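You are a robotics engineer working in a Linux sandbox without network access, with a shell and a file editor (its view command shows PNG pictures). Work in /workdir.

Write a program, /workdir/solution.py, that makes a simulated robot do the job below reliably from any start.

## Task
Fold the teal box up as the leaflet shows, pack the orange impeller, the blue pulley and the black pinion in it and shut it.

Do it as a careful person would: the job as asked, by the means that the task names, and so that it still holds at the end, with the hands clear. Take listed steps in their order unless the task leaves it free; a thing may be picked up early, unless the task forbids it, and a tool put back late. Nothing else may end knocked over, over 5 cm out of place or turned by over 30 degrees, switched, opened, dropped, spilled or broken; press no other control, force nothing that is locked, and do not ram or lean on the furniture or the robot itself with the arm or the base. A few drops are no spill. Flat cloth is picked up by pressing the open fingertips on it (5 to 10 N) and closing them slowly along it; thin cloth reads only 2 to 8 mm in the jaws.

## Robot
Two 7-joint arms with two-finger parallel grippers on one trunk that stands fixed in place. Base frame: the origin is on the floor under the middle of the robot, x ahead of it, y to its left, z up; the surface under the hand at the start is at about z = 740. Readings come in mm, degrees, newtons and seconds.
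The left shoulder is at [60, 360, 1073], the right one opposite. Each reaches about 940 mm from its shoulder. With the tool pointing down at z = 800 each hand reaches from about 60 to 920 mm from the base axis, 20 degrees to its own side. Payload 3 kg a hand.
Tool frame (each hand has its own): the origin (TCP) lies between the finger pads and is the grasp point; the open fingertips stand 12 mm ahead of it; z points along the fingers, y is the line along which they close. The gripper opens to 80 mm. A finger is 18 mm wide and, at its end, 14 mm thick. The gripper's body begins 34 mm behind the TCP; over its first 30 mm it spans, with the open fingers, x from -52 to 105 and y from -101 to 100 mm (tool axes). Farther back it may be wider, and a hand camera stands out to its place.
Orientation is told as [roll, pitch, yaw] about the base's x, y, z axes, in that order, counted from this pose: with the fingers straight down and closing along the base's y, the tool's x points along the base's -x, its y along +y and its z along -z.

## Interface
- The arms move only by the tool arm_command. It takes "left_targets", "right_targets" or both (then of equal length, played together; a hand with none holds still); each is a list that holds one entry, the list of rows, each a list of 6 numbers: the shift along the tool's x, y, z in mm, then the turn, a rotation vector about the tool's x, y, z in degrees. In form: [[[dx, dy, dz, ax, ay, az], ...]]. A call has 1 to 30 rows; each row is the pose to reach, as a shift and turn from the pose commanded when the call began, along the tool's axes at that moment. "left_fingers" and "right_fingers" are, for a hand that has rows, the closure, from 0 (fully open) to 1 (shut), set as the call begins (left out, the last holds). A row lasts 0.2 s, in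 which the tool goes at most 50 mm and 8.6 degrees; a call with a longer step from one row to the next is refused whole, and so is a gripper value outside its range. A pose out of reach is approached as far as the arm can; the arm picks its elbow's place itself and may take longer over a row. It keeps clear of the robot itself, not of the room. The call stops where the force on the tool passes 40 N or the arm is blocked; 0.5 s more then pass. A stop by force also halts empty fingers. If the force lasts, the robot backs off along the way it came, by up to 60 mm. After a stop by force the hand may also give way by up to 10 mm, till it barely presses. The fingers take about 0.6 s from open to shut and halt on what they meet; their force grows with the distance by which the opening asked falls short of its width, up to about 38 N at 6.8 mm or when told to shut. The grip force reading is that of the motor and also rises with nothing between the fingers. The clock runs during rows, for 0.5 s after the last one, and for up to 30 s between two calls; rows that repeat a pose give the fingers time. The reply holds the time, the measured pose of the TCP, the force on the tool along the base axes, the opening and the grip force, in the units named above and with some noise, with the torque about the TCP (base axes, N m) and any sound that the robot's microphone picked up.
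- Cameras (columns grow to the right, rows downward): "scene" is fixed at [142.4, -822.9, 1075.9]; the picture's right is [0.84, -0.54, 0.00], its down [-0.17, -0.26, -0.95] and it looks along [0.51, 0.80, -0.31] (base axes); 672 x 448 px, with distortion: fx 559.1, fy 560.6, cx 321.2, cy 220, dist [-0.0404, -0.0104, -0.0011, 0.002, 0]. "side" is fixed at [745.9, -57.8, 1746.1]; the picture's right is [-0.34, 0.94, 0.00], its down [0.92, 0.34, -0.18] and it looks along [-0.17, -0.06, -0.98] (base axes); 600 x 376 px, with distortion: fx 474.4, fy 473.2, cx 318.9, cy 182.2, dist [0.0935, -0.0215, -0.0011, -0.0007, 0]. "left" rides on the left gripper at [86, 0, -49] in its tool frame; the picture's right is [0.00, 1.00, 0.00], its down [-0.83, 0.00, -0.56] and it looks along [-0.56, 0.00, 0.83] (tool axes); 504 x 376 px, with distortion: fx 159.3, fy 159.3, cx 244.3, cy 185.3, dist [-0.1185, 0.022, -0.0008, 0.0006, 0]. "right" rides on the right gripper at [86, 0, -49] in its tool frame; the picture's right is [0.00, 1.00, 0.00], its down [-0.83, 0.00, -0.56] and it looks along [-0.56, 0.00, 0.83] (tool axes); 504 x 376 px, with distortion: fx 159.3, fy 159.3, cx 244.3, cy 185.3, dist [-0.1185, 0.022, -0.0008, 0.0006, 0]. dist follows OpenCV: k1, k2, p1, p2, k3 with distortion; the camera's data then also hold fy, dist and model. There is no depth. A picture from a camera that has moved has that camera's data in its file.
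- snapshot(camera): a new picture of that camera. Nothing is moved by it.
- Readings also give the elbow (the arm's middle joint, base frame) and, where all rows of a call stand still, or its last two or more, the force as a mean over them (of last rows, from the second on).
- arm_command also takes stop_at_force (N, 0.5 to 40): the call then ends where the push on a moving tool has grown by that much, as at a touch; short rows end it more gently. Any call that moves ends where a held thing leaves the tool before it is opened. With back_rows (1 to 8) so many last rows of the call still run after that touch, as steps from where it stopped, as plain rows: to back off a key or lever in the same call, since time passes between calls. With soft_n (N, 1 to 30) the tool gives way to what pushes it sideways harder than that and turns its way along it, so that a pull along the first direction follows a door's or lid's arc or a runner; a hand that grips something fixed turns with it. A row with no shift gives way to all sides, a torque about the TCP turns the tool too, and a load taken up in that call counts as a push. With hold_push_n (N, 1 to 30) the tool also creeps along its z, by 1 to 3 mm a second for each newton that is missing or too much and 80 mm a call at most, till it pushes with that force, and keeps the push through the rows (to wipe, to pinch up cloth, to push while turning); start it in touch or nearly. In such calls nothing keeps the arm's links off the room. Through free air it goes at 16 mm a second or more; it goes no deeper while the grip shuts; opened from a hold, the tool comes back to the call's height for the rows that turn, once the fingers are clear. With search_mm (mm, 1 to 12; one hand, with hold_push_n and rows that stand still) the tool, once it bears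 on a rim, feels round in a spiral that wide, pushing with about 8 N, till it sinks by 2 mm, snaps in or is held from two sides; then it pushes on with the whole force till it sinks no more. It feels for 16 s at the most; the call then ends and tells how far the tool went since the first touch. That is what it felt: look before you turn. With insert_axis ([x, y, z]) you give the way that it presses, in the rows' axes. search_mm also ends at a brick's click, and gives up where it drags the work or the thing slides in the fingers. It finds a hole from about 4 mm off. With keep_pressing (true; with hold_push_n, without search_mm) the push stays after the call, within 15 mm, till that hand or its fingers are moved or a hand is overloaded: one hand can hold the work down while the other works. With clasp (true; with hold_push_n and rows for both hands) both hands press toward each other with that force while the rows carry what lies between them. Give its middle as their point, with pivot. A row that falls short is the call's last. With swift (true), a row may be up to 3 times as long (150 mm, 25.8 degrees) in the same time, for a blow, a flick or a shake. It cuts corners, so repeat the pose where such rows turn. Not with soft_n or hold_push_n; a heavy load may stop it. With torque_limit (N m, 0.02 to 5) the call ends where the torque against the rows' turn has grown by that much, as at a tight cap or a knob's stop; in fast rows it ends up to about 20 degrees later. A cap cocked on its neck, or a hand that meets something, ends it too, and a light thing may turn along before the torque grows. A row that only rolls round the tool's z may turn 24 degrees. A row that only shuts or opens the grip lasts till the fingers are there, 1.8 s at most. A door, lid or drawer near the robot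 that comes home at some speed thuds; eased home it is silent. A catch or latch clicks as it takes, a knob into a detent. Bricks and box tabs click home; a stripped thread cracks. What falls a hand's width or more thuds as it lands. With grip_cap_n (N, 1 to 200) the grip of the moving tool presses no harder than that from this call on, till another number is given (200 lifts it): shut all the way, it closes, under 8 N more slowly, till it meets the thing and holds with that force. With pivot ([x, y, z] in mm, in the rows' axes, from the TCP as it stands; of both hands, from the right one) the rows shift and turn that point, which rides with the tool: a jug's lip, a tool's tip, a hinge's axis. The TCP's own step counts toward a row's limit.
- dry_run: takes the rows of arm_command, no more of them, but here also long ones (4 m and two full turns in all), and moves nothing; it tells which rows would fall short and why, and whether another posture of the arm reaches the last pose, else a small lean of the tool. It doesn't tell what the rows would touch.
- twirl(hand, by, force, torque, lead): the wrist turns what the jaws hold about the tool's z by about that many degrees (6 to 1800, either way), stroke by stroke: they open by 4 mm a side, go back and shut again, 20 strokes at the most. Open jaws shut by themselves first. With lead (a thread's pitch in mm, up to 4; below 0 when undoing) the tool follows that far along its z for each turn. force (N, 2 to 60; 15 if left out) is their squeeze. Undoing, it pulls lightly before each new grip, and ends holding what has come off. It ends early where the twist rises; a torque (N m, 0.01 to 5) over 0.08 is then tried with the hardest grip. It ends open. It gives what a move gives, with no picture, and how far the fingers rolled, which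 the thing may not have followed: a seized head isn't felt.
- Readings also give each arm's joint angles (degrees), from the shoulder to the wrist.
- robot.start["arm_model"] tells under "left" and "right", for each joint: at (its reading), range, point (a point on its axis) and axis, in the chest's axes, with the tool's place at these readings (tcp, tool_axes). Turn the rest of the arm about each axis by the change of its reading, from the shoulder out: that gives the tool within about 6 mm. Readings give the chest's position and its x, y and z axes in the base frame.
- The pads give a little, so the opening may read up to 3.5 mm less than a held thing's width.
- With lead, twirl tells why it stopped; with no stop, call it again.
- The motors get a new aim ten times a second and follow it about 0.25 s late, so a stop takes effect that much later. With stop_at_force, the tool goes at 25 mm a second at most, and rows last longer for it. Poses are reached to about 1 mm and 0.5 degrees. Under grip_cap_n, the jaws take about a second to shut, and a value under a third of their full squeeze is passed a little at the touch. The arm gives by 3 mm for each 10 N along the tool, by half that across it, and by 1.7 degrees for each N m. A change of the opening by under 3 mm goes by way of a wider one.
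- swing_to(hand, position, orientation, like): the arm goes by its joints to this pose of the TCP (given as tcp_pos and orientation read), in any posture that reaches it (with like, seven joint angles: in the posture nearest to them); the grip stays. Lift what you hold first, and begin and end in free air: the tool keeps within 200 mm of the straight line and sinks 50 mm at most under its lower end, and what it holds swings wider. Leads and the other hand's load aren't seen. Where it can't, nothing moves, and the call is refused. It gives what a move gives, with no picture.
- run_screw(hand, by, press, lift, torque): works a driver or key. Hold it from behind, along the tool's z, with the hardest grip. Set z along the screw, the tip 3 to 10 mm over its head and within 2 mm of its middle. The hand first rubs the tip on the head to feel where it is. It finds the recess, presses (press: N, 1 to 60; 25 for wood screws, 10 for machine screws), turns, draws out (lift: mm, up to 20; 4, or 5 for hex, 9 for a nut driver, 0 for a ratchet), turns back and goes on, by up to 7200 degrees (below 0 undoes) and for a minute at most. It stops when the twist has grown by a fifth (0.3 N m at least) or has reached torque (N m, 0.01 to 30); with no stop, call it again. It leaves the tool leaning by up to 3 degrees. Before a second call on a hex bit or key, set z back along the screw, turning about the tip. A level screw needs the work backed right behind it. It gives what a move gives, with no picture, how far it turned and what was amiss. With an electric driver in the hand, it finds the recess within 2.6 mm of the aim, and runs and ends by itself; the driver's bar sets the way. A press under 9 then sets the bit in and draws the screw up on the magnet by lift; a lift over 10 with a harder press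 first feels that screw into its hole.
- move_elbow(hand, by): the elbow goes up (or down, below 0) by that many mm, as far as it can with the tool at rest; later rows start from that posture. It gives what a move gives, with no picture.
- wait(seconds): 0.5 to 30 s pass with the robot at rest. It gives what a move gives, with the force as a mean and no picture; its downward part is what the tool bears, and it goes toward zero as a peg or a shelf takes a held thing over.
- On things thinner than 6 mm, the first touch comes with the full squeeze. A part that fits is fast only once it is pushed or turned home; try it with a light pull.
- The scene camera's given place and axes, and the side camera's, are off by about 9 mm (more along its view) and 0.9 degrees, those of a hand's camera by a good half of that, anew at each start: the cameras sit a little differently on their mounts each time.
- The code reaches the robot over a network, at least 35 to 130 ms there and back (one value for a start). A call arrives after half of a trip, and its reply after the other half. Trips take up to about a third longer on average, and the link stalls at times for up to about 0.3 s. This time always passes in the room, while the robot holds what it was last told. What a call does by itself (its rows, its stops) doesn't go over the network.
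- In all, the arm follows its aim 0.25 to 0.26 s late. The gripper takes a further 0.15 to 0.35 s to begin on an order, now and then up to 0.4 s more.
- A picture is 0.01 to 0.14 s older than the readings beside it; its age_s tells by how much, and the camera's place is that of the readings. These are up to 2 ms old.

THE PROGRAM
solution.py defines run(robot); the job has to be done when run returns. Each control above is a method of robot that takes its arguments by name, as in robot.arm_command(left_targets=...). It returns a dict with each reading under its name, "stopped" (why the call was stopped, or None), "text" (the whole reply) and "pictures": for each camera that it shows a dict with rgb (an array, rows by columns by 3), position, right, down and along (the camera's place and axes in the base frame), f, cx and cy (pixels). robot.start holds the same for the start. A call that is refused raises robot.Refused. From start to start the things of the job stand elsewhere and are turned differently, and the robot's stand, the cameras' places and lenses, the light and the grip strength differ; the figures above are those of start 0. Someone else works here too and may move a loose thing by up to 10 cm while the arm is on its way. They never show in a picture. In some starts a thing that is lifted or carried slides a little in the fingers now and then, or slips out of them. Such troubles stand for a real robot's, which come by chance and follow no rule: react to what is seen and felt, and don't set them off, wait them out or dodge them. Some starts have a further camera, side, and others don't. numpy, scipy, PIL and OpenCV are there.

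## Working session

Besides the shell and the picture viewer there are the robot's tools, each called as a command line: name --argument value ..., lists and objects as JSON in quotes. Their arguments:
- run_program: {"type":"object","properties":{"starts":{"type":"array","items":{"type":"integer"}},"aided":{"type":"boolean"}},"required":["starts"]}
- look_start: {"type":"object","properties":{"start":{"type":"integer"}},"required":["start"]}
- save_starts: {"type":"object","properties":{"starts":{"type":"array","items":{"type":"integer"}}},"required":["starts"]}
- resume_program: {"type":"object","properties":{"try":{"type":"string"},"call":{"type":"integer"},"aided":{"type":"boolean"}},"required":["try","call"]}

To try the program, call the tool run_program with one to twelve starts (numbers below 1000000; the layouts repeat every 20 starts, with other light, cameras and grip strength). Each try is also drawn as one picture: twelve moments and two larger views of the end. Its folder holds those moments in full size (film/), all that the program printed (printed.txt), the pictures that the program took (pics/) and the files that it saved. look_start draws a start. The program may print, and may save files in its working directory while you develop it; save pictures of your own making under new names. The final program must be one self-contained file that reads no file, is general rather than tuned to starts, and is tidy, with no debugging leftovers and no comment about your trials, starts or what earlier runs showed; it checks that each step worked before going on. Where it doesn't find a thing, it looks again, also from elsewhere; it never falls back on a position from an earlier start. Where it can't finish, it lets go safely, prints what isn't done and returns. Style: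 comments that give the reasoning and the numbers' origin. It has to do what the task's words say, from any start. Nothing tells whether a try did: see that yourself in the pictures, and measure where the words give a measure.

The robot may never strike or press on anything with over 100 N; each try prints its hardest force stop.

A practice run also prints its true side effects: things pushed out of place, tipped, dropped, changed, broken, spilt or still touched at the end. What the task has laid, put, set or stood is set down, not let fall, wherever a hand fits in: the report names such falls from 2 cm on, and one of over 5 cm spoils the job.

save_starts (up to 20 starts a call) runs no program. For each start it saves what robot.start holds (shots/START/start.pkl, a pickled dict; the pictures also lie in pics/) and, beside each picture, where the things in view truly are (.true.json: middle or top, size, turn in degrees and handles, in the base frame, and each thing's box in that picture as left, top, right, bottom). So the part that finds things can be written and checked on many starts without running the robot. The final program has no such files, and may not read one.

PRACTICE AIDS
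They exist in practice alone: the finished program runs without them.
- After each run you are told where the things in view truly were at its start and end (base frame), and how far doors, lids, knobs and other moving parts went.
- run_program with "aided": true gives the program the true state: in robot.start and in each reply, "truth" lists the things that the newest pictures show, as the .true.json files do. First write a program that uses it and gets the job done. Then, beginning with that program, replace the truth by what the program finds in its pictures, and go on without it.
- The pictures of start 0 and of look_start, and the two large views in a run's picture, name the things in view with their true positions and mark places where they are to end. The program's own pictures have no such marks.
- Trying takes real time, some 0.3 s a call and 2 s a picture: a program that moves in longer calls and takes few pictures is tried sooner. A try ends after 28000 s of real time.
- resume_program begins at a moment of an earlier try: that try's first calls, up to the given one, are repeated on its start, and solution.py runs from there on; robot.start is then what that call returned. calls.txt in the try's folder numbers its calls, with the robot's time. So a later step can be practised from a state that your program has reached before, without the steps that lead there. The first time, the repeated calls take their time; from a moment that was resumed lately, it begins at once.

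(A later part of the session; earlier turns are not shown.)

```bash
cd /workdir; cat src/e_job.py
```

```text
# ---------------------------------------------------------------- the job

# The TCP's height over a part's foot. In the box the gripper's body then just clears the walls; the
# pulley is taken higher, as its thin upper flange would wedge in the notch across the pads.
GRASP = {"impeller": 20.0, "pinion": 20.0, "pulley": 25.0}
OPENING = {name: diameter + 12 for name, diameter in PARTS.items()}
# A leaning hand reaches farther; beyond 25 degrees its body would meet the table.
LEANS = [upright(-X, lean) for lean in (0, 10, 20, 25)]
OVERHEAD = (-86, 0, -80)  # from a grasp to where the camera, 86 mm beside the TCP, is over the part
# The left wrist, 207 mm behind the TCP, gets 805 mm from its shoulder as seen from above.
SHOULDER, WRIST, REACH = vec(60, 360, TABLE), 207.0, 790.0
# The fingers of each part clear the walls and the parts before it; all clear the wings and flap.
SLOTS = {"impeller": Pose((-33, 15, CARD), upright(X)), "pinion": Pose((33, 15, CARD), upright(X)),
         "pulley": Pose((0, -35, CARD), upright(-Y))}
# For each stage: `room` must be free table, for the card and the grippers' bodies
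# (the side toward the robot may overhang); no part may stand in `fingers`.
EDGES = [*BLANK, (-185, 185, -135, 135)]
TRAY = {"room": [(-250, 70, -150, 170), (-135, 70, -225, 350)], "fingers": [*EDGES, (-10, 30, -290, 0)]}
LID = {"room": [(-185, 70, -100, 310), (-110, 70, 300, 480)],
       "fingers": [(-105, 105, -110, 150), (-45, 45, -235, 0), (-185, 185, 145, 300), (-75, 75, 300, 410)]}
FLOOR = [(-80, 80, -80, 85)]
ON_FRONT = vec(0, -79, 60)  # leaning fingertips whose lower edge rests on the front wall's top
WINGS = {**LID, "room": [*LID["room"], (-235, 0, -100, 310)]}


def overreach(pose):
    """How far, and which way, the left wrist would be beyond its reach."""
    arm = (pose @ (-WRIST * Z) - SHOULDER) * (1, 1, 0)
    return arm * max(0, 1 - REACH / np.linalg.norm(arm))


class Job(Bench):
    def __init__(self, robot):
        super().__init__(robot)
        self.parts, self.packed, self.tray_made = {}, set(), False
        self.free = self.taken = None

    # ------------------------------------------------------------ finding things

    def survey(self):
        """Find the blank, the cameras' errors, the parts and the free table."""
        views = [self.hands.view(hand) for hand in HANDS]
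        state = find_blank(views, self.state)
        if state is None:
            self.hands.move({"left": [Pose((520, 60, TABLE + 330), DOWN)],
                             "right": [Pose((520, -330, TABLE + 330), DOWN)]})
            raise Fault("the blank isn't in sight")
        self.state = state
        # Two looks, a quarter turn apart, tell a camera's shift from the blank's.
        close = []
        for left, right in ((Pose((0, -170, 220), upright(-Y)), Pose((0, 230, 220), upright(Y))),
                            (Pose((0, -130, 130), upright(X)), Pose((0, 250, 130), upright(X)))):
            frame = self.square_frame()
            self.hands.move({"left": [frame @ left] * 2, "right": [frame @ right] * 2})
            close += [self.hands.view(hand) for hand in HANDS]
        state, agreeing = fit(close, state, {**PLACE, **MOUNTS})
        if agreeing < 0.7 * sum(len(view.edges(state, 12)[0]) for view in close) or agreeing < 300:
            raise Fault("the pictures of the blank don't agree")
        self.state = state
        for name in PARTS:
            self.parts[name] = self.seek(name, views + close, self.front(), 400)
        self.free, self.taken = map_table(views + close, state, self.parts.values())
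        self.park(*HANDS)

    def front(self):
        return box_pose(self.state) @ (-150 * Y)

    def spot(self, name, views, near, within):
        """Note a part's place if these views show it, and give the cells that it covers."""
        patch = find_part(views, self.state, name, near, within)
        if patch is not None:
            self.parts[name] = patch.mean(axis=0)
        return patch

    def seek(self, name, views, near, within):
        """A part's place. If these views don't show it, the left hand looks from higher up: round
        where it was thought to be, and then before the box, where the parts are laid out."""
        patch = find_part(views, self.state, name, near, within)
        for middle, shift in product((near, self.front()), ((0, 0), (-70, 90), (70, 90), (0, -90))):
            if patch is None:
                now, x, y = self.hands.aim["left"], *(middle[:2] + shift)
                self.hands.move({"left": [now.at_height(max(now.p[2], TABLE + 200)),
                                          Pose((np.clip(x, 440, 600), y, TABLE + 250), DOWN)]})
                patch = find_part([self.hands.view("left")], self.state, name, middle, max(within, 300))
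        if patch is None:
            raise Fault(f"the {name} isn't in sight")
        return patch.mean(axis=0)

    def best_place(self, stage):
        """Where the box should lie for a stage. The arms have most room round (520, -50); a
        hundredth of the stage's room blocked weighs as much as 200 mm from there."""
        shape = cover(on_table(*GRID[100, 150, :2], 180), stage["room"])[:201, :301]
        blocked = 1 - overlap(self.free, shape)
        cost = 20000 * blocked + abs(GRID[..., 0] - 520) + abs(GRID[..., 1] + 50)
        return on_table(*GRID[best_cell(-cost)][:2], 180)

    # ------------------------------------------------------------ making room

    def swept(self, goal):
        """The cells that the blank and the fingers at its edges cross on its way to a goal."""
        now = vec(self.state["x"], self.state["y"], self.state["yaw"] % 360)
        zone = LID["fingers"] if self.tray_made else EDGES
        return np.any([cover(on_table(*place), zone) for place in np.linspace(now, (*goal.p[:2], 180), 9)],
                      axis=0)

    def make_room(self, stage):
        """Look, set aside the parts that are in a stage's way, and draw the box to its place."""
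        self.park(*HANDS)
        self.look()
        goal = self.best_place(stage)
        needed = self.swept(goal) | cover(goal, stage["fingers"])
        for name in PARTS:
            self.spot(name, self.views, self.parts[name], 150)
        for name in sorted(PARTS, key=lambda part: -self.parts[part][1]):
            if (needed & (distance_to(self.parts[name]) < 32)).any():
                self.set_aside(name, self.pick(name), needed)
        if self.standing():
            self.draw_to(goal)

    def spare_spot(self, name, needed):
        """The nearest spot that stays free, where the left hand reaches well and its fingers fit.
        A part needs 32 mm round its middle, and the open fingers twice that."""
        for stage in (WINGS, LID):
            needed = needed | cover(self.best_place(stage), stage["fingers"])
        slack = np.min([distance_from(needed) - 32, distance_from(~self.free) - 30,
                        distance_from(self.taken) - 62, distance_to(SHOULDER) - 340,
                        765 - distance_to(SHOULDER), GRID[..., 1] - self.state["y"] + 90,
                        *(distance_to(self.parts[other]) - 64 for other in PARTS if other != name)], axis=0)
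        cell = best_cell(30 * np.minimum(slack, 12) - distance_to(self.parts[name]))
        if slack[cell] < 0:
            raise Fault(f"there is no room to set the {name} aside")
        return GRID[cell]

    def set_aside(self, name, grasp, needed):
        """Carry the part in the hand to a spare spot; turned only about the upright, it stays level."""
        spot = self.spare_spot(name, needed)
        self.carry(name, self.grasp_at(name, spot, [grasp.R]))
        self.park("left")

    def draw_to(self, goal):
        """Slide the box by a standing wall: the front if it is made, else a side."""
        for _ in range(3):
            off = goal.inverse() @ box_pose(self.state)
            if np.linalg.norm(off.p) < 15 and abs(off.R[1, 0]) < sin(4):
                return
            if self.tray_made:
                grasps, thickness = [("left", Pose((0, -83.2, 38), upright(X)))], 3 * CARD
            else:
                grasps, thickness = [(hand, side_pose(self.standing()[0], 50 * OUTWARD[hand] + 36 * Z,
                                                      upright(OUTWARD[hand]))) for hand in HANDS], CARD
            here = box_pose(self.state).inverse()
            parked = {hand: [here @ self.hands.aim[hand]] for hand in HANDS}
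            hand, grasp = grasps[self.stance(*({**parked, hand: [grasp, here @ goal @ grasp]}
                                               for hand, grasp in grasps))]
            self.hover(hand, grasp, gap=56)
            self.look()
            self.lower(hand, grasp)
            self.pinch(hand, grasp, thickness)
            self.look()
            # Lifted by 1 mm, the card slides lightly; it is turned slowly for its length.
            held, start = self.aim(hand), vec(self.state["x"], self.state["y"], self.state["yaw"] % 360)
            way = [on_table(*place) @ held + Z for place in np.linspace(start, (*goal.p[:2], 180), 16)]
            self.hands.move({hand: [*way, goal @ held]}, step=15)
            self.state.update(x=goal.p[0], y=goal.p[1], yaw=180.0)
            self.let_go(hand, 56)
            self.park(hand)
            self.look()
        raise Fault("the box doesn't follow the hand")

    # ------------------------------------------------------------ handling parts

    def obstacles(self, but):
        """Points on what stands up: the box's panels and the other parts."""
        points = [rim.mean(axis=0) + share * (rim - rim.mean(axis=0))
                  for rim in np.split(rims(self.state, [Z])[0], RIM_ENDS) for share in (1, 0.6, 0.2)]
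        points += [GRID[distance_to(place) < 27] + 27 * Z for name, place in self.parts.items() if name != but]
        points = np.vstack(points)
        return points[points[:, 2] > TABLE + 6]

    def grasp_at(self, name, place, attitudes, offset=(0, 0, 0)):
        """The parts are round, so the hand is turned to where it meets least. Of the attitudes it
        takes the first, unless another is needed to reach. `offset` is in the tool's axes."""
        points, tall = self.obstacles(name), GRID[self.taken]
        points = points[np.linalg.norm((points - place)[:, :2], axis=1) > 34]
        on_card = cover(box_pose(self.state), FLOOR if self.tray_made else BLANK)[cell_of(place)]
        place = place + (GRASP[name] + CARD * on_card) * Z

        def cost(pose):
            x, y, _ = ((tall - pose.p) @ pose.R).T
            under_body = ((abs(x) < 42) & (abs(y) < 112)) | ((-64 < x) & (x < 115) & (abs(y) < 45))
            # In the 4-norm a few points deep in a finger outweigh many that graze the body.
            clash = np.linalg.norm(np.maximum(intrusion(pose, points, OPENING[name], TIP) + 5, 0), 4)
            return (clash + under_body.sum() + 10 * np.linalg.norm(overreach(pose))
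                    - 0.1 * np.trace(attitudes[0].T @ pose.R))

        # Within this half turn, the short way between two poses never crosses the wrist's end stop.
        turned = [[Pose(place, turn(Z, yaw) @ R) @ Pose(offset) for yaw in range(-180, 180, 15)]
                  for R in attitudes]
        return min(((cost(pose) + 10 * rank, pose) for rank, poses in enumerate(turned) for pose in poses
                    if pose.R[0, 0] < 0.15 * pose.R[1, 0]), key=lambda rated: rated[0])[1]

    def locate(self, name):
        """Look at a part from right above, where no wall hides it and its height doesn't shift it.
        Gives the direction of its axis if it has tipped on to its rim, else None."""
        for _ in range(4):
            eye, now = self.grasp_at(name, self.parts[name], LEANS, OVERHEAD), self.hands.aim["left"]
            eye += -overreach(eye)
            self.hands.move({"left": [now.at_height(max(now.p[2], eye.p[2])), eye, eye]}, gap=OPENING[name])
            self.hands.settle("left")
            views, thought = [self.hands.view("left")], self.parts[name]
            patch = self.spot(name, views, thought, 60)
            if patch is None:
                self.parts[name] = self.seek(name, views, thought, 150)
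            elif np.linalg.norm(self.parts[name] - thought) < 15:
                # A disc's patch spreads by a quarter of its diameter each way. A part on its rim,
                # whose top is nearer to the camera, gives up to 0.8 of that along its axis.
                spreads, axes = np.linalg.eigh(np.cov(patch[:, :2].T))
                narrow, wide = np.sqrt(spreads)
                return vec(*axes[:, 0], 0) if narrow < min(0.84 * wide, 0.23 * PARTS[name]) else None
        raise Fault(f"the {name} doesn't stay in its place")

    def pick(self, name):
        """Grasp a part. One that fell may lie where the fingers don't fit, or on its rim."""
        for _ in range(5):
            axis = self.locate(name)
            if axis is None:
                grasp = self.grasp_at(name, self.parts[name], LEANS)
                self.hands.move({"left": [grasp + 70 * Z] * 2})
                if self.descend("left", box_pose(self.state).inverse() @ grasp):
                    # A harder grip would press the pads on to the rim, and the part would stick.
                    self.move("left", *[self.aim("left")] * 9, gap=0, grip_cap_n=18)
                    self.check_held(name)
                    return grasp
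                self.rise()
                axis = self.locate(name)
            self.nudge(name, axis)
        raise Fault(f"the fingers don't get round the {name}")

    def rise(self):
        self.leave("left", (90 - self.aim("left").p[2]) * Z)

    def nudge(self, name, axis):
        """Put the fingertips on a part and draw it the way that has most room. One on its rim is
        drawn along its axis, and then, with room behind it, pushed over by its top."""
        place, points, margin = self.parts[name], self.obstacles(name), distance_from(~self.free)

        def room(way):
            return sum(min(np.linalg.norm((points - spot)[:, :2], axis=1).min(), margin[cell_of(spot)])
                       for spot in place + np.outer((10, 25, 40), way))

        ways = [turn(Z, yaw) @ X for yaw in range(0, 360, 15)] if axis is None else [axis, -axis]
        way, over = max(ways, key=room), self.grasp_at(name, place, LEANS)
        self.hands.move({"left": [over.at_height(TABLE + 90)] * 5 + [over.at_height(TABLE + 75)]}, gap=0)
        if self.hands.move({"left": [over]}, step=3, stop_at_force=3):
            stride = 4 * way @ box_pose(self.state).R
            self.push("left", -Z, 5, *(self.aim("left") + i * stride for i in range(11)))
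        self.rise()
        if axis is not None:
            # The tips pass over a part that has fallen flat. They rise, as its upper edge must.
            behind = (over + 10 * way).at_height(TABLE + 33 + TIP)
            self.hands.move({"left": [behind + 35 * Z]})
            self.hands.move({"left": [behind, behind + 45 * way + 15 * Z]}, step=5, stop_at_force=4)
< truncated lines 265-381 >
...   """One finger sweeps the ear round its crease, till it lies along the side's inside."""
        self.make_room(TRAY)
        holder, hand = HANDS if end == "back" else HANDS[::-1]
        name, rest, R = f"{side} {end} ear", self.state[f"{side} side"], upright(OUTWARD[hand], 17)

        def pose(outward, beyond):
            """The inner finger, from the ear's crease; the TCP of the 34 mm open hand is 24 further."""
            tips = (outward + 24) * X + (83.2 + beyond) * OUTWARD[hand] + 23 * Z
            return side_pose(side, tips - TIP * R[:, 2], R)

        # The finger circles the crease at two thirds of the ear's 60 mm, and ends with the ear and
        # the side between the jaws.
        way = [pose(42, 34), pose(-5, 38), pose(-25, 30), pose(-33, 12), pose(-33, -34), pose(-31.5, -34)]
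        self.hold_side(holder, side, [way[0], way[-1]], 34)
        self.lower(hand, way[0])
        self.move(hand, *way[1:], step=12)
        # A back ear is squeezed flat and then rests square. A front ear is left springy, so that
        # it leans on the front wall and leaves room for the inner wall.
        if end == "back" and not 5 < self.grip(hand, 0) < 12:
            raise Fault(f"the {name} isn't between the fingers")
        self.move(hand, *[way[-1]] * 4, pose(-33, 24), gap=34, step=15)
        self.park(hand)
        self.let_go(holder, 40)
        self.park(holder)
        self.look(**{name: 93 if end == "back" else 77, f"{side} side": rest})
        if self.state[name] < 55:
            raise Fault(f"the {name} doesn't stay in")

    def fold_front(self):
        """Raise the front, roll its inner wall over the ears, and press the tabs home."""
        self.make_room(TRAY)

        def finger(y, z):
            """The left hand, 50 mm open, by its inner finger's back; the other ends outside the wall."""
            return by_edge(upright(X), vec(10, y, z), Y, 50)

        def astride(y, z):
            return by_tips(upright(X), vec(10, y, z))

        self.hold_side("right", "near", [finger(-204, 2), finger(-42, 20)], 50)
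        # With the blank tipped up, the finger gets a hold low on the edge, which then stays on it.
        # It starts 8 mm before the tabs.
        held = self.aim("right")
        self.move("right", held + 18 * Z, step=6)
        self.lower("left", finger(-204, 2))
        self.push("left", Y, 6)
        self.move("right", *[held] * 6, step=6)
        self.push("right", -Z, 14)
        self.hands.settle("left")
        # The edge is 106.5 mm from the front's crease; an arc of 101 keeps the finger pressing on it.
        arc = [finger(-86.5 - 101 * cos(angle), 101 * sin(angle) - np.interp(angle, (6, 69), (8.5, 10.5)))
               for angle in range(10, 91, 8)]
        self.move("left", *arc, step=15)
        self.look(front_wall=78, wall_top=21, inner_wall=9)
        if self.state["front wall"] < 50:
            raise Fault("the front didn't come up")
        self.hands.settle("left")
        # The second arc goes round the front wall's top, 55 mm up, till the inner wall lies level.
        arc = [finger(-86.5 + 40 * sin(angle), 55 + 38 * cos(angle)) for angle in range(15, 91, 15)]
        self.move("left", *arc, finger(-42, 55), step=10)
        for _ in range(3):
            # The inner wall may have pushed an ear ahead of it; rocking it lets the ear slip back.
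            self.move("left", *(finger(-42, z) for z in (52, 52, 66, 66) * 6), step=5)
            if not self.move("left", finger(-42, 20), step=4, stop_at_force=15):
                break
            self.move("left", finger(-42, 66), step=7)
        else:
            raise Fault("the inner wall doesn't go down")
        self.state.update({"front wall": 90.0, "wall top": 80.0, "inner wall": 99.0, "near side": 89.0,
                           "far side": 89.0, "near front ear": 90.0, "far front ear": 90.0})
        # The jaws squeeze the double wall, whose middle is at -83.2, till both tabs have clicked.
        self.hands.clicks = 0
        for _ in range(5):
            self.move("left", *[astride(-76.2, 13)] * 6, gap=24, step=4)
            self.move("left", *[astride(-83.2, 13)] * 9, gap=0, step=2)
            if self.hands.gap("left") < 4 * CARD:
                # The gripper's body presses the wall's top down between lightly shut fingers.
                self.grip("left", 0, grip_cap_n=6)
                self.move("left", astride(-83.2, -3), step=2, stop_at_force=25)
            if self.hands.clicks >= 2:
                break
            # For the last 17 degrees the tabs rub on the floor, and may stall the squeeze. That tilts
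            # the wall's top up; let back off the floor, they pass over it the next time.
            self.move("left", *[astride(-80, 16)] * 8, gap=42, step=4, grip_cap_n=200)
        self.let_go("left", 30)
        self.park("left")
        self.let_go("right", 40)
        self.park("right")
        self.look(front_wall=90)
        if self.hands.clicks < 2 or self.state["front wall"] < 80:
            raise Fault("the tabs aren't home")
        self.state["front wall"] = 90.0
        self.tray_made = True

    def fold_lid_panel(self, name):
        """The lid has no catch: it is the far wing and the flap that hold it, by rubbing on the
        walls. So they are left springy; the near wing, which no finger will guide, is set square."""
        self.make_room(LID if name == "flap" else WINGS)
        hold = by_tips(upright(-Y, 10), vec(0, 175, CARD))
        least, crease = {
            "near wing": (85, Crease(name, 178, "right", by_tips(upright(Y, 15), vec(0, 299, CARD)),
                                     203 * Y, upright(-Y))),
            "far wing": (35, Crease(name, 92, "left", hold, 266 * Y, upright(Y), upright(Y, 10))),
            "flap": (70, Crease(name, 152, "left", hold, 0 * Y, upright(X), upright(Y, 10))),
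        }[name]
        if self.state[name] < least:
            self.fold_panel(least, crease)

    def raise_lid(self):
        """Swing the back wall and the lid up by the near wing; they stay a finger's room off the table."""
        self.make_room(LID)
        hold = by_tips(upright(-Y, 45), ON_FRONT)
        grasp = Pose((75.5, 250, 33), turn(Y, -3) @ upright(Y, 20))

        def swung(angle):
            return about(PANELS["back wall"].hinge, X, angle) @ grasp

        self.stance({"left": [hold], "right": [grasp, swung(66)]})
        self.hover("left", hold, gap=80)
        self.hover("right", grasp, gap=30)
        self.check_unmoved()
        self.hold_down("left", hold, 16)
        self.check_unmoved()
        self.lower("right", grasp)
        self.pinch("right", grasp, CARD)
        self.move("right", *map(swung, (*range(6, 67, 6), *range(60, 19, -5))), step=25)
        self.grip("right", 30)
        self.leave("right", -60 * swung(20).R[:, 2])
        self.state["back wall"] = 16.0
        self.release("left", 30)
        self.park(*HANDS)
        self.look(back_wall=16, lid=0)
        if self.state["back wall"] < 10:
            raise Fault("the lid doesn't stay up")

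    # ------------------------------------------------------------ packing and shutting

    def astray(self, names):
        """Which of these parts haven't been set down in their slots, or are seen over 11 mm off
        them, where they could block the next part, a wing or the flap."""
        self.move("left", *[Pose((-86, 0, 130), upright(X))] * 2)
        views = [self.hands.view("left")]
        for name in self.packed.copy():
            slot = box_pose(self.state) @ SLOTS[name].p * (1, 1, 0) + TABLE * Z
            if self.spot(name, views, slot, 60) is None or np.linalg.norm(self.parts[name] - slot) > 11:
                self.packed.remove(name)
        return [name for name in names if name not in self.packed]

    def pack(self, *names):
        """See that these parts are in their slots: one that falls may knock the others away."""
        self.park(*HANDS)
        self.look()
        self.hands.set_elbow("left", 15)
        for _ in range(4):
            slots = {name: box_pose(self.state) @ SLOTS[name] for name in self.astray(names)}
            if not slots:
                return
            name = max(slots, key=lambda part: min(np.linalg.norm(self.parts[other] - slots[part].p)
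                                                   for other in PARTS if other != part))
            grasp = self.pick(name)
            if grasp.R[2, 2] > -cos(4):
                # A leaning hand doesn't fit into the box, so a far part is fetched nearer first.
                self.set_aside(name, grasp, cover(box_pose(self.state), LID["fingers"]))
                self.pick(name)
            self.carry(name, slots[name] + GRASP[name] * Z)
            self.packed.add(name)
        raise Fault(f"the {name} doesn't stay in its place in the box")

    def guide_wings_in(self):
        """With the tray held, one finger swings the lid over and the other steers the far wing."""
        hold, wall, lid = by_tips(upright(-Y, 50), ON_FRONT), self.state["back wall"], self.state["lid"]
        first = lid_pose(wall, lid, 147, 35, aside=10)
        self.stance({"left": [hold], "right": [first, lid_pose(90, 24, 128, 35), lid_pose(90, 58, 128, 18, 92),
                                               on_lid(79, 95)]})
        self.hover("left", hold, gap=80)
        self.check_unmoved()
        self.hold_down("left", hold, 24)
        self.check_unmoved()
        beyond = first + 45 * Y
        self.move("right", beyond.at_height(self.aim("right").p[2]), beyond, first + 4 * Y, gap=76)
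        # The wings reach the side walls at 40 degrees; the lid waits before that.
        wait = max(24, lid + 5)
        self.move("right", *(lid_pose(angle, lid, 147, 35, aside=10) for angle in np.linspace(wall, 90, 8)),
                  *(lid_pose(90, max(lid, share * wait), reach, 35, aside=10)
                    for share, reach in ((0.4, 140), (0.75, 132), (1, 128))), step=25)
        # The outer finger folds the far wing in along its arc, and holds it so till it is inside.
        self.move("right", *(lid_pose(90, wait, 128, 35, wing, np.interp(wing, (45, 55, 65), (0, 4, 6)))
                             for wing in (45, 55, 65, 75, 85, 92, 92)), step=4)
        arc = [lid_pose(90, angle, 128, 47 - angle / 2, 92, np.interp(angle - wait, (0, 11), (6, 1)))
               for angle in (*np.arange(wait + 6, 53, 5.5), 58, 58)]
        self.move("right", *arc, step=6)
        self.move("right", lid_pose(90, 58, 128, 18, 92, aside=12), on_lid(60, 115), step=10)
        self.state.update({"back wall": 90.0, "lid": 60.0, "far wing": 90.0})
        self.release("left", 3)

    def tuck_flap(self):
        """With the flap's edge just over the front wall, the left hand pushes it in behind that."""
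        def tuck(y, z):
            return by_tips(upright(-Y, 45), vec(0, y, z))

        self.move("left", tuck(-110, 68), gap=0)
        self.move("right", on_lid(66, 105), on_lid(71, 95), on_lid(71, 95), gap=76, step=10)
        self.look(lid=71)
        self.move("left", *[tuck(-78, 68)] * 3, step=5)
        self.move("right", on_lid(76, 95), on_lid(79, 95), on_lid(79, 95), step=10)
        self.move("left", tuck(-130, 72))

    def shut(self):
        self.park(*HANDS)
        self.look(back_wall=self.state["back wall"], lid=self.state["lid"])
        # On a second try the wings may be inside already, or the flap too.
        if self.state["back wall"] + self.state["lid"] < 135:
            self.guide_wings_in()
        if self.state["back wall"] + self.state["lid"] < 168:
            self.tuck_flap()
        self.move("right", on_lid(85, 100), on_lid(91, 105), on_lid(91, 105), gap=76, step=5)
        self.state.update({"back wall": 90.0, "lid": 90.0, "flap": 90.0, "near wing": 90.0, "far wing": 90.0})
        self.leave("right", 60 * Z)
        self.park("left")
        # Seen flat from behind, a lid that is 3 mm ajar stands out against the table. The last push
        # slides the box, and that looks much the same, so the place is fitted first.
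        self.move("right", *[Pose((0, 100, 130), upright(Y, 30))] * 2)
        self.look()
        self.look(back_wall=90, lid=90)
        self.park("right")
        if self.state["back wall"] + self.state["lid"] < 176:
            raise Fault("the lid doesn't stay shut")

    # ------------------------------------------------------------ when a step fails

    def withdraw(self):
        """Set down what is held, open, and back away along the fingers."""
        for hand in HANDS:
            self.hands.settle(hand)
            pose = self.hands.aim[hand]
            if self.hands.gap(hand) > 30 and self.hands.reading[f"{hand}_grasp_force"] > 10:
                self.hands.move({hand: [pose.at_height(TABLE + 18)]}, step=3, stop_at_force=3)
            self.grip(hand, min(80, self.hands.gap(hand) + 20), grip_cap_n=200)
            if pose.p[2] < TABLE + 150:
                self.leave(hand, -60 * self.aim(hand).R[:, 2])

    def steps(self):
        """Each step's words, the creases that a failed try may leave bent, and how it is done."""
        sides, lid, parts = ("near side", "far side"), ("back wall", "lid"), list(SLOTS)
        return [
            ("find the blank and the parts", (), self.survey),
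            ("fold a side", sides, partial(self.fold_side, 1)),
            ("fold the other side", sides, partial(self.fold_side, 2)),
            *((f"fold the {side} {end} ear", (f"{side} side", f"{side} {end} ear"),
               partial(self.fold_ear, side, end)) for end in ("back", "front") for side in SIDES),
            ("fold the front", ("front wall", "wall top", "inner wall"), self.fold_front),
            *((f"fold the {name}", (name,), partial(self.fold_lid_panel, name))
              for name in ("near wing", "far wing", "flap")),
            ("raise the lid", lid, self.raise_lid),
            *((f"pack the {name}", (), partial(self.pack, *parts[:i + 1])) for i, name in enumerate(parts)),
            ("shut the lid", lid, self.shut),
        ]

    def attempt(self, words, creases, step):
        """Do a step. After a fault it lets go, looks at what the try has left, and begins again."""
        for retry in range(6):
            try:
                if retry and creases:
                    self.park(*HANDS)
                    self.look(**{name: self.state[name] for name in creases})
                step()
                return True
            except (Fault, self.hands.robot.Refused) as fault:
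                print(f"Trying to {words}: {fault}")
                with suppress(Fault, self.hands.robot.Refused):
                    self.withdraw()
        return False


def run(robot):
    job = Job(robot)
    steps = job.steps()
    while steps and job.attempt(*steps[0]):
        steps.pop(0)
    print("Not done: " + ", ".join(words for words, *_ in steps) if steps else "The box is packed and shut.")
```

```bash
cd /workdir; sed -n 262,384p src/e_job.py
```

```text
            behind = (over + 10 * way).at_height(TABLE + 33 + TIP)
            self.hands.move({"left": [behind + 35 * Z]})
            self.hands.move({"left": [behind, behind + 45 * way + 15 * Z]}, step=5, stop_at_force=4)
            self.rise()

    def check_held(self, name):
        # The pads sink between teeth and vanes, so the opening may read well under the diameter.
        if not PARTS[name] - 10 < self.hands.gap("left") < PARTS[name] + 3:
            raise Fault(f"the {name} isn't in the hand")

    def carry(self, name, goal):
        """Carry the part no higher than the way asks, and set it down."""
        way, points = self.hands.rows("left", [goal], 15), self.obstacles(name)
        way = [self.hands.aim["left"], *way]
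        # The margin of 12 mm is for a part that has slid down in the fingers.
        need = [pose.p[2] + intrusion(pose, points, PARTS[name], GRASP[name]).max() for pose in way]
        need = 12 + maximum_filter1d(np.maximum(need, TABLE + GRASP[name]), 3)
        # It rises once and sinks once.
        heights = np.minimum(np.maximum.accumulate(need), np.maximum.accumulate(need[::-1])[::-1])
        self.hands.move({"left": [way[0].at_height(heights[0])] * 2}, carrying=True)
        self.check_held(name)
        self.hands.move({"left": [pose.at_height(z) for pose, z in zip(way, heights)]}, step=20, carrying=True)
        self.parts[name] = self.hands.aim["left"].at_height(TABLE).p
        self.check_held(name)
        self.hands.move({"left": [goal + -2 * Z]}, step=3, stop_at_force=3, carrying=True)
        self.check_held(name)
        if self.hands.pose("left").p[2] > goal.p[2] + 12:
            raise Fault(f"something is under the {name}")
        self.let_go("left", PARTS[name] + 10)

    # ------------------------------------------------------------ folding

    def peel(self, crease):
        """No finger gets under flat card. Its tip, pushed into the cut edge, lifts that by friction;
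        the edge then stays up far enough to get a finger behind it."""
        hand = crease.lifter
        self.lower(hand, crease.beside(5))
        self.hands.settle(hand)
        felt = self.move(hand, crease.beside(-4), step=2, stop_at_force=2)
        # The touch corrects the pose's error of a millimetre; a lower one was on the table's edge.
        level = felt * max(-1, self.aim(hand).p[2] - crease.beside(0).p[2]) * Z
        # Card that overhangs the table would buckle downward, so there the finger comes in rising.
        if felt or self.free[cell_of(box_pose(self.state) @ crease.on_edge(0, 26).p)]:
            self.move(hand, crease.beside(0.4) + level)
        # The two wrists give 0.5 mm for each newton, and about 10 N are needed.
        self.move(hand, *[crease.on_edge(0, 6) + level] * 3, step=2)
        self.move(hand, *(crease.on_edge(angle, 6 + angle / 12) + level for angle in range(4, 49, 4)))
        self.leave(hand, 35 * crease.out)
        self.look(**{crease.name: 20})

    def fold_panel(self, least, *creases):
        """Fold a panel well past its mark: card springs back to about half of its deepest fold."""
        crease = creases[self.stance(*(crease.plan() for crease in creases))]
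        name, hand = crease.name, crease.lifter
        self.hover(crease.holder, crease.hold, gap=76)
        self.hover(hand, crease.beside(0), gap=0)
        self.check_unmoved()
        # Friction under the holder has to bear the peel's 10 N.
        self.hold_down(crease.holder, crease.hold, 29)
        self.check_unmoved()
        # From 8 degrees on, the edge is 6 mm off the table and the fingertip gets behind it.
        for _ in range(3):
            if self.state[name] < 8:
                self.peel(crease)
        if self.state[name] < 8:
            raise Fault(f"the {name} didn't come up")
        first = self.state[name]
        depth = min(9, crease.length * sin(first) - CARD / 2)
        self.lower(hand, crease.behind(first, -12, depth))
        # The finger leads the arc at first, so that the edge doesn't slip over its tip.
        arc = [crease.behind(angle, np.interp(angle, (40, 90), (4.5, 0)), depth)
               for angle in (first, first, *np.arange(first, crease.over, 8), *[crease.over] * 4)]
        self.move(hand, *arc, step=8)
        self.move(hand, *(crease.behind(angle, 0, depth) for angle in np.arange(crease.over, 75, -10)),
                  crease.behind(75, -10, depth))
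        self.state[name] = crease.over / 2
        self.park(hand)
        self.release(crease.holder, 70)
        self.park(crease.holder)
        # Folded so far, a side has bent its ears back against the flat walls.
        ears = {ear: -15 for ear, panel in PANELS.items() if panel.parent == name}
        self.look(**{name: crease.over / 2}, **ears)
        if self.state[name] < least:
            raise Fault(f"the {name} doesn't stand")

    def standing(self):
        return [side for side in SIDES if self.state[f"{side} side"] > 65]

    def fold_side(self, count):
        """Fold sides till so many stand. The first is the one that the arms get at best."""
        self.make_room(TRAY)
        if len(self.standing()) < count:
            sides = [side for side in SIDES if side not in self.standing()]
            if len(sides) == 2 and (self.taken & cover(box_pose(self.state), [(-260, 0, -180, 180)])).any():
                sides = ["near"]
            # Folded to 160 degrees, a side rests at 80. The holder leans back, so that the near
            # side passes under its camera.
            self.fold_panel(65, *(Crease(f"{side} side", 160, holder,
                                         by_tips(upright(X, -7), vec(15 if side == "near" else 25, 0, CARD)
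                                                 + 70 * OUTWARD[holder]),
                                         -68 * OUTWARD[holder], upright(-OUTWARD[holder]))
                                  for side in sides for holder in HANDS))

    def hold_side(self, hand, side, worker_poses, gap):
        """Pinch a side near the hand's own end, while the other hand waits over its first pose."""
        worker = HANDS[hand == "left"]
        grasp = side_pose(side, (55 if hand == "left" else 62) * OUTWARD[hand] + 36 * Z,
                          upright(OUTWARD[hand], 18))
        self.stance({hand: [grasp], worker: worker_poses})
        outward = 5 * PANELS[f"{side} side"].out
        self.hover(hand, grasp + outward, gap=50)
        self.hover(worker, worker_poses[0], gap=gap)
        self.check_unmoved()
        self.lower(hand, grasp + outward)
        self.pinch(hand, grasp, CARD)
        self.state[f"{side} side"] = 88.0
        self.check_unmoved()

    def fold_ear(self, side, end):
        """One finger sweeps the ear round its crease, till it lies along the side's inside."""
        self.make_room(TRAY)
        holder, hand = HANDS if end == "back" else HANDS[::-1]
        name, rest, R = f"{side} {end} ear", self.state[f"{side} side"], upright(OUTWARD[hand], 17)
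```

```bash
cd /workdir; cat src/c_arm.py src/d_work.py
```

```text
# ---------------------------------------------------------------- arms

DOWN = np.diag([-1.0, 1.0, -1.0])   # the tool's axes at orientation [0, 0, 0]
TIP = 12.4                          # fingertips ahead of the TCP
FINGER = 14.0                       # a fingertip's thickness
OUTWARD = {"left": -Y, "right": Y}  # each hand's own end of the box


def upright(camera, lean=0.0):
    """Fingers down, the hand's camera toward `camera`, and the hand leaning that way."""
    across = np.cross(-Z, camera)
    return turn(-across, lean) @ np.c_[camera, across, -Z]


def by_tips(R, point):
    """The pose that has the middle of the fingertips at a point."""
    return Pose(point - TIP * R[:, 2], R)


def by_edge(R, point, facing, gap=0.0):
    """The pose that has a fingertip's outer edge, the one that looks along `facing`, at a point."""
    x, y, _ = facing @ R
    # Across the closing line the tips are chamfered, and reach 8 mm.
    edge = vec(0, np.sign(y) * (gap / 2 + FINGER), TIP) if abs(y) > 0.7 else vec(8 * np.sign(x), 0, TIP)
    return Pose(point - R @ edge, R)


class Arm:
    """An arm's kinematics, to choose where the elbow goes when the hands work close together."""

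    def __init__(self, start, hand):
        model = start["arm_model"][hand]
        chest = Pose(start["chest position"], vec(*start["chest axes"]).T)
        self.sign = 1 if hand == "left" else -1
        self.zero, self.limits = vec(*model["at"]), vec(*model["range"]).T
        self.points, self.axes = chest @ model["point"], vec(*model["axis"]) @ chest.R.T
        self.tool = chest @ Pose(model["tcp"], vec(*model["tool_axes"]).T)

    def forward(self, joints):
        """The tool's pose, and a point on each joint's axis and its direction."""
        moved, points, axes = Pose(), [], []
        for point, axis, angle in zip(self.points, self.axes, joints - self.zero):
            points.append(moved @ point)
            axes.append(moved.R @ axis)
            moved = moved @ about(point, axis, angle)
        return moved @ self.tool, vec(*points), vec(*axes)

    def swivel(self, points):
        """How far the elbow is swung outward from its highest place."""
        line, elbow = points[4] - points[0], points[3] - points[0]
        line /= np.linalg.norm(line)
        up = Z - line * line[2]
        return np.degrees(np.arctan2(self.sign * np.cross(up, line) @ elbow, up @ elbow))

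    def inverse(self, pose, swivel):
        """Joint angles for a pose, by damped Newton steps from a bent arm; None if out of reach."""
        def error(joints):
            tool, points, _ = self.forward(joints)
            return np.r_[(pose.p - tool.p) / 5, rotation_vector(pose.R @ tool.R.T),
                         swivel - self.swivel(points)]

        dx, dy, _ = pose.p - self.points[0]
        heading = np.degrees(np.arctan2(-self.sign * dy, dx))
        twist = np.degrees(np.arctan2(self.sign * pose.R[1, 0], -pose.R[0, 0]))
        joints = vec(heading - swivel, 35, 1.3 * swivel, 120, -1.3 * swivel, 25,
                     (heading - twist + 225) % 360 - 225)
        for _ in range(20):
            now = error(joints)
            if abs(now).max() < 0.2:
                return joints
            slope = vec(*((now - error(joints + 0.01 * d)) / 0.01 for d in np.eye(7))).T
            step = np.linalg.solve(slope.T @ slope + 1e-3 * np.eye(7), slope.T @ now)
            joints = np.clip(joints + step * min(1, 20 / abs(step).max()), *self.limits)
        return None

    def hull(self, joints):
        """Balls (x, y, z, radius) that cover the shoulder, the arm's middle and the wrist. They are
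        sized so that the robot's own guard between the arms sets in at a gap of about 10 mm."""
        tool, points, axes = self.forward(joints)
        shoulder, elbow, wrist = points[0], points[3], points[4]
        fore = axes[4] * np.sign(axes[4] @ (wrist - elbow))
        inner, along = -self.sign * axes[5], tool.R[:, 2]
        flange = tool.p - 210 * along
        parts = ([(shoulder - 300 * Z, shoulder, 70), (shoulder - 70 * axes[1], shoulder + 70 * axes[1], 62)],
                 [(shoulder, points[2], 60), (elbow - 55 * axes[3], elbow + 55 * axes[3], 60),
                  (wrist - 380 * fore, wrist - 200 * fore, 58)],
                 [(wrist - 190 * fore + 65 * inner, wrist + 88 * inner, 45), (wrist + 40 * inner, flange, 52),
                  (flange - 35 * along, flange + 70 * along, 48)])
        return [np.vstack([np.linspace([*a, r], [*b, r], 6) for a, b, r in part]) for part in parts]


def gap_between(a, b):
    return (np.linalg.norm(a[:, None, :3] - b[:, :3], axis=2) - a[:, None, 3] - b[:, 3]).min()


class Hands:
    """Moves in the base frame. Rows count from the commanded pose, so that is kept in `aim`."""

    def __init__(self, robot):
        self.robot, self.reading = robot, robot.start
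        self.arms = {hand: Arm(robot.start, hand) for hand in HANDS}
        self.gains = {hand: colour_gains(robot.start["pictures"][hand]) for hand in HANDS}
        self.aim = {hand: self.pose(hand) for hand in HANDS}
        self.pushes, self.clicks = {}, 0

    def pose(self, hand):
        R = Rotation.from_euler("xyz", self.reading[f"{hand}_orientation"], degrees=True)
        return Pose(self.reading[f"{hand}_tcp_pos"], R.as_matrix() @ DOWN)

    def gap(self, hand):
        return self.reading[f"{hand}_finger_gap"]

    def view(self, hand):
        return View(hand, self.robot.snapshot(camera=hand)["pictures"][hand], self.gains[hand])

    def settle(self, hand):
        """In free air the hand is where it was told to be, so the reading renews the aim."""
        self.aim[hand] = self.pose(hand)

    def rows(self, hand, poses, step):
        """Straight lines through the poses, in rows of at most `step` mm and 8 (of 8.6) degrees."""
        rows = [self.aim[hand]]
        for pose in poses:
            last = rows[-1]
            swing = rotation_vector(last.R.T @ pose.R)
            length = max(np.linalg.norm(pose.p - last.p) / step, np.linalg.norm(swing) / 8)
            rows += [Pose(last.p + t * (pose.p - last.p), last.R @ turn(swing, t))
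                     for t in np.linspace(0, 1, int(length) + 2)[1:]]
        return rows[1:]

    def move(self, paths, gap=None, step=35, roughly=False, carrying=False, **options):
        """Play {hand: poses}. True if a touch that was asked for ended it; other stops are faults.

        A move to get clear may go `roughly`: near its own shoulder a hand can't rise far.
        When `carrying`, the move ends where the load is lost.
        """
        for hand in paths:
            self.pushes[hand] = options if "keep_pressing" in options else None
        while paths:
            paths = {hand: self.rows(hand, poses, step) for hand, poses in paths.items()}
            played, order = min(30, max(map(len, paths.values()))), dict(options)
            for hand, rows in paths.items():
                rows += rows[-1:] * (played - len(rows))
                relative = [self.aim[hand].inverse() @ row for row in rows[:played]]
                order[f"{hand}_targets"] = [[[*row.p, *rotation_vector(row.R)] for row in relative]]
                if gap is not None:
                    order[f"{hand}_fingers"] = 1 - gap / 80
            self.reading = self.robot.arm_command(**order)
            self.clicks += str(self.reading.get("heard")).count("click")
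            stop, short = self.reading["stopped"] or "", "out of reach" in self.reading["text"]
            for hand, rows in paths.items():
                adrift = stop or short or "hold_push_n" in options
                self.aim[hand] = self.pose(hand) if adrift else rows[played - 1]
            lost = "left the tool" in stop
            if short and roughly or lost and carrying:
                break
            if short:
                raise Fault("a pose is out of reach")
            if "was asked" in stop:
                return True
            if stop:
                # Card that springs out of the fingers counts as lost too; callers read the gap.
                if not (lost or self.press_again(stop, paths)):
                    raise Fault(stop)
                played = min([played, *(int(row) - 1 for row in re.findall(r"in row (\d+)", stop))])
            paths = {hand: rows[played:] for hand, rows in paths.items() if rows[played:]}
        return False

    def press_again(self, stop, moving):
        """A jolt may trip the force stop of the hand that holds the card down, and that ends its
        push. It is taken up again, once and more gently. False if that wasn't the trouble."""
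        for hand, push in self.pushes.items():
            if push and hand not in moving and f"({hand} hand)" in stop:
                self.settle(hand)
                self.move({hand: [self.aim[hand]] * 9}, **{**push, "hold_push_n": 0.7 * push["hold_push_n"]})
                self.pushes[hand] = None
                return True
        return False

    def best_elbows(self, pairs):
        """The room between the arms, and the elbow swivels that give it, for (left, right) poses."""
        hulls = {}
        for (i, hand), swivel in product(enumerate(HANDS), (0, 15, 30, 45)):
            joints = [self.arms[hand].inverse(pair[i], swivel) for pair in pairs]
            if all(q is not None for q in joints):
                hulls[hand, swivel] = [self.arms[hand].hull(q) for q in joints]
        best = (-np.inf, 0, 0)
        for left, right in product((0, 15, 30, 45), repeat=2):
            if ("left", left) in hulls and ("right", right) in hulls:
                # The robot lets a wrist come no nearer to its own shoulder than 70 mm in this hull.
                room = min(min(gap_between(np.vstack(a), np.vstack(b)), gap_between(a[0], a[2]) - 60,
                               gap_between(b[0], b[2]) - 60)
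                           for a, b in zip(hulls["left", left], hulls["right", right]))
                # Room beyond 60 mm is worth less than elbows that stay up.
                best = max(best, (min(room, 60) - 0.05 * (left + right), left, right))
        return best

    def set_elbow(self, hand, swivel):
        """Swing the elbow while the tool stays; later rows keep that posture."""
        arm, pose = self.arms[hand], self.pose(hand)
        if abs(arm.swivel(arm.forward(vec(*self.reading[f"{hand}_joint angles"]))[1]) - swivel) < 8:
            return
        joints = arm.inverse(pose, swivel)
        if joints is not None:
            try:
                self.reading = self.robot.swing_to(hand=hand, position=list(pose.p), like=list(joints),
                                                   orientation=self.reading[f"{hand}_orientation"])
            except self.robot.Refused:
                return
            self.settle(hand)



# ---------------------------------------------------------------- working on the box

PARK = {"left": Pose((0, -200, 170), upright(-Y)), "right": Pose((0, 260, 170), upright(Y))}


class Bench:
    """Looks and moves in the box's frame."""

    def __init__(self, robot):
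        self.hands = Hands(robot)
        self.state = dict.fromkeys([*PANELS, *MOUNTS, *PLACE], 0.0)
        self.swivels = dict.fromkeys(HANDS, 0)
        self.views = []

    def look(self, **expected):
        """Fit the box's place, and the creases named, starting from their expected angles."""
        expected = {name.replace("_", " "): angle for name, angle in expected.items()}
        views = [self.hands.view(hand) for hand in HANDS]
        guess, free = {**self.state, **expected}, {**PLACE, **dict.fromkeys(expected, 15.0)}
        for view in views:
            # Right beside the card, a millimetre's error would cost more pixels than all the rest.
            view.weight = min(1, np.linalg.norm(rims(guess, [Z])[0] - view.given.p, axis=1).min() / 80) ** 2
        state, agreeing = min((fit(views, first, free) for first in (guess, search(views, guess, free))),
                              key=lambda found: misfit(views, found[0], guess))
        if agreeing < 30:  # 150 mm of outline
            raise Fault("the box doesn't look as it should")
        moved = np.linalg.norm(box_pose(state).p - box_pose(self.state).p)
        self.state, self.views = state, views
        return moved

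    def aim(self, hand):
        return box_pose(self.state).inverse() @ self.hands.aim[hand]

    def move(self, hand, *poses, **options):
        box = box_pose(self.state)
        return self.hands.move({hand: [box @ pose for pose in poses]}, **options)

    def grip(self, hand, gap, **options):
        """Set the opening; the jaws need up to 0.75 s to begin and 0.6 s to get there."""
        self.move(hand, *[self.aim(hand)] * 6, gap=gap, **options)
        return self.hands.gap(hand)

    def push(self, hand, way, force, *poses):
        """Push one way with a steady force, at rest or through the poses, and keep on pushing."""
        self.move(hand, *(poses or [self.aim(hand)] * 9), hold_push_n=force, keep_pressing=True,
                  insert_axis=list(way @ self.aim(hand).R))

    def leave(self, hand, shift):
        """Step off a contact into free air."""
        self.hands.settle(hand)
        self.move(hand, *[self.aim(hand) + shift] * 2, roughly=True)
        self.hands.settle(hand)

    def let_go(self, hand, gap):
        self.grip(hand, gap, grip_cap_n=200)
        self.leave(hand, 60 * Z)

    def hover(self, hand, pose, gap):
        """Go over a pose, with the fingertips well above the 54 mm walls."""
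        self.move(hand, pose.at_height(140), gap=gap, roughly=True)
        self.hands.settle(hand)
        # On the way the robot has let the elbow drift. Swinging it back may dip the tool by 50 mm.
        self.hands.set_elbow(hand, self.swivels[hand])
        self.move(hand, pose.at_height(90))
        self.hands.settle(hand)

    def descend(self, hand, pose):
        """Go straight down to a pose, feeling for what may be in the way. True if it got there."""
        self.move(hand, pose.at_height(self.aim(hand).p[2]))
        self.move(hand, pose, step=5, stop_at_force=7)
        return self.aim(hand).p[2] < pose.p[2] + 4

    def lower(self, hand, pose):
        if not self.descend(hand, pose):
            raise Fault(f"something is in the {hand} hand's way")

    def hold_down(self, hand, pose, force):
        """Press the fingertips on the card, which they touch at this pose."""
        self.lower(hand, pose + 9 * Z)
        if not self.move(hand, pose + -5 * Z, step=3, stop_at_force=3):
            raise Fault("the card isn't under the fingers")
        # Built up in one go, the push would overshoot toward the 40 N at which the robot stops.
        self.push(hand, -Z, 0.7 * force)
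        self.push(hand, -Z, force)

    def release(self, hand, height):
        """End a hold. The push is eased first, as a quick start adds a sideways jerk to it."""
        with suppress(Fault):  # a force stop ends the push as well
            self.push(hand, -Z, 5)
        self.leave(hand, height * Z)

    def pinch(self, hand, pose, thickness):
        """Shut the fingers on a standing wall."""
        self.move(hand, *[pose] * 6, gap=0)
        if not thickness - 2.5 < self.hands.gap(hand) < thickness + 4:
            raise Fault("the wall isn't between the fingers")

    def square_frame(self):
        """Like the box's frame, but square to the robot and where both arms have room."""
        return on_table(np.clip(self.state["x"], 460, 540), self.state["y"], 180)

    def park(self, *hands):
        """Lift each hand to its own end, from where its camera sees the whole box."""
        clear = max(rims(self.state, [Z])[0][:, 2].max() + 45, TABLE + 90)
        for hand in hands:
            if self.hands.aim[hand].p[2] < clear:
                self.hands.move({hand: [self.hands.aim[hand].at_height(clear)]}, roughly=True)
        goals = {hand: self.square_frame() @ PARK[hand] for hand in hands}
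        self.hands.move({hand: [goal.at_height(max(goal.p[2], clear))] for hand, goal in goals.items()})
        for hand in hands:
            self.hands.settle(hand)

    def stance(self, *plans):
        """Of several plans {hand: poses}, take the roomiest, and set the elbows for it."""
        box = box_pose(self.state)
        rated = [self.hands.best_elbows([(box @ left, box @ right)
                                         for left, right in product(plan["left"], plan["right"])])
                 for plan in plans]
        room, *swivels = max(rated)
        if room == -np.inf:
            raise Fault("the box lies out of the hands' reach")
        self.swivels = dict(zip(HANDS, swivels))
        for hand, swivel in self.swivels.items():
            self.hands.set_elbow(hand, swivel)
        return rated.index(max(rated))

    def check_unmoved(self):
        """A small shift is taken up by the new fit; after a larger one the step is planned anew."""
        if self.look() > 15:
            raise Fault("the box has been moved")


class Crease:
    """How one flat panel is folded over: one hand holds the blank down, the other's shut fingers
    lift the panel's edge at a spot along the crease."""

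    def __init__(self, name, over, holder, hold, spot, peel, fold=None):
        self.name, self.over, self.holder, self.hold = name, over, holder, hold
        self.lifter = HANDS[holder == "left"]
        panel = PANELS[name]
        self.out, self.axis, self.length = panel.out, panel.axis, panel.length
        self.hinge = panel.hinge + spot
        # Tilted by 2 degrees, the fingertip meets the table with its leading edge only.
        self.peel = turn(panel.axis, 2) @ peel
        self.fold = self.peel if fold is None else turn(panel.axis, 2) @ fold

    def beside(self, z):
        """The finger 6 mm off the flat panel's edge."""
        point = self.hinge * (1, 1, 0) + self.out * (self.length + 6) + z * Z
        return by_edge(self.peel, point, -self.out)

    def on_edge(self, angle, bite):
        """The fingertip low on the cut edge, and pushed `bite` inward."""
        point = self.hinge + turn(self.axis, angle) @ (self.length * self.out - 1.1 * Z) - bite * self.out
        return by_edge(self.peel, point, -self.out)

    def behind(self, angle, lead=0.0, depth=9.0):
        """The finger behind the panel, its tip `depth` below the edge, and `lead` further in."""
        radius, drop = (self.length, depth) if angle <= 90 else (self.length - depth, 0)
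        point = (self.hinge + self.out * (radius * cos(angle) + CARD / 2 * sin(angle) - lead)
                 + Z * (radius * sin(angle) - CARD / 2 * cos(angle) - drop))
        return by_edge(self.fold, point, -self.out)

    def plan(self):
        return {self.holder: [self.hold], self.lifter: [self.beside(0), self.behind(self.over)]}


def side_pose(side, point, R):
    """A pose by a side wall held at 88 degrees; point is (outward, Y, up from the crease)."""
    panel = PANELS[f"{side} side"]
    return Pose(panel.hinge, turn(panel.axis, -2)) @ Pose(point * (panel.out + Y + Z), R)


def lid_pose(wall, lid, reach, tilt, wing=45.0, clear=0.0, aside=0.0, roll=None):
    """The right hand, 76 mm open, behind the lid, for these angles of back wall and lid.

    One fingertip is on the lid's back, `reach` from its crease (`clear` off it), the other on the
    far wing, 36 mm from its crease (`aside` off it); the hand is rolled to touch both. The fingers
    lean back from the upright by `tilt`. Under a lid that is still low, they bear its front edge.
    """
    along, back = vec(0, cos(wall + lid), sin(wall + lid)), vec(0, sin(wall + lid), -cos(wall + lid))
    if roll is None:
        roll = np.degrees(np.arcsin((36 * sin(wing) + CARD / 2 * (1 - cos(wing)) + clear) / 76))
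    closing, behind = -cos(roll) * X - sin(roll) * back, -sin(roll) * X + cos(roll) * back
    slope = wall + lid - 90 + tilt
    z, x = -cos(slope) * along - sin(slope) * behind, -sin(slope) * along + cos(slope) * behind
    crease = PANELS["back wall"].hinge + PANELS["back wall"].length * vec(0, cos(wall), sin(wall))
    foot = (crease + (CARD / 2 + clear) * back
            - X * (77.1 + 36 * cos(wing) + CARD / 2 * sin(wing) + aside - 76 * cos(roll)))
    tip = foot + reach * along if slope >= 0 else foot + 163 * along + (163 - reach) * z
    return by_tips(np.c_[x, np.cross(z, x), z], tip + 38 * closing + np.interp(slope, (0, 60), (8, 5)) * x)


def on_lid(angle, reach):
    """The right hand pressing the lid down to this angle, with its outer finger beside the box."""
    return lid_pose(90, angle, reach, 15, 92, aside=20, roll=0)


def intrusion(pose, points, gap, foot):
    """How far each point reaches up into a part in the hand, its fingers or its body (with 7 mm
    to spare all round). The part's foot is `foot` ahead of the TCP."""
    x, y, z = ((points - pose.p) @ pose.R).T
    return np.select([np.hypot(x, y) < 34, (abs(x) < 16) & (abs(y) < gap / 2 + 28),
                      (-58 < x) & (x < 111) & (abs(y) < 107)], [foot, TIP, -34], -np.inf) - z
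```

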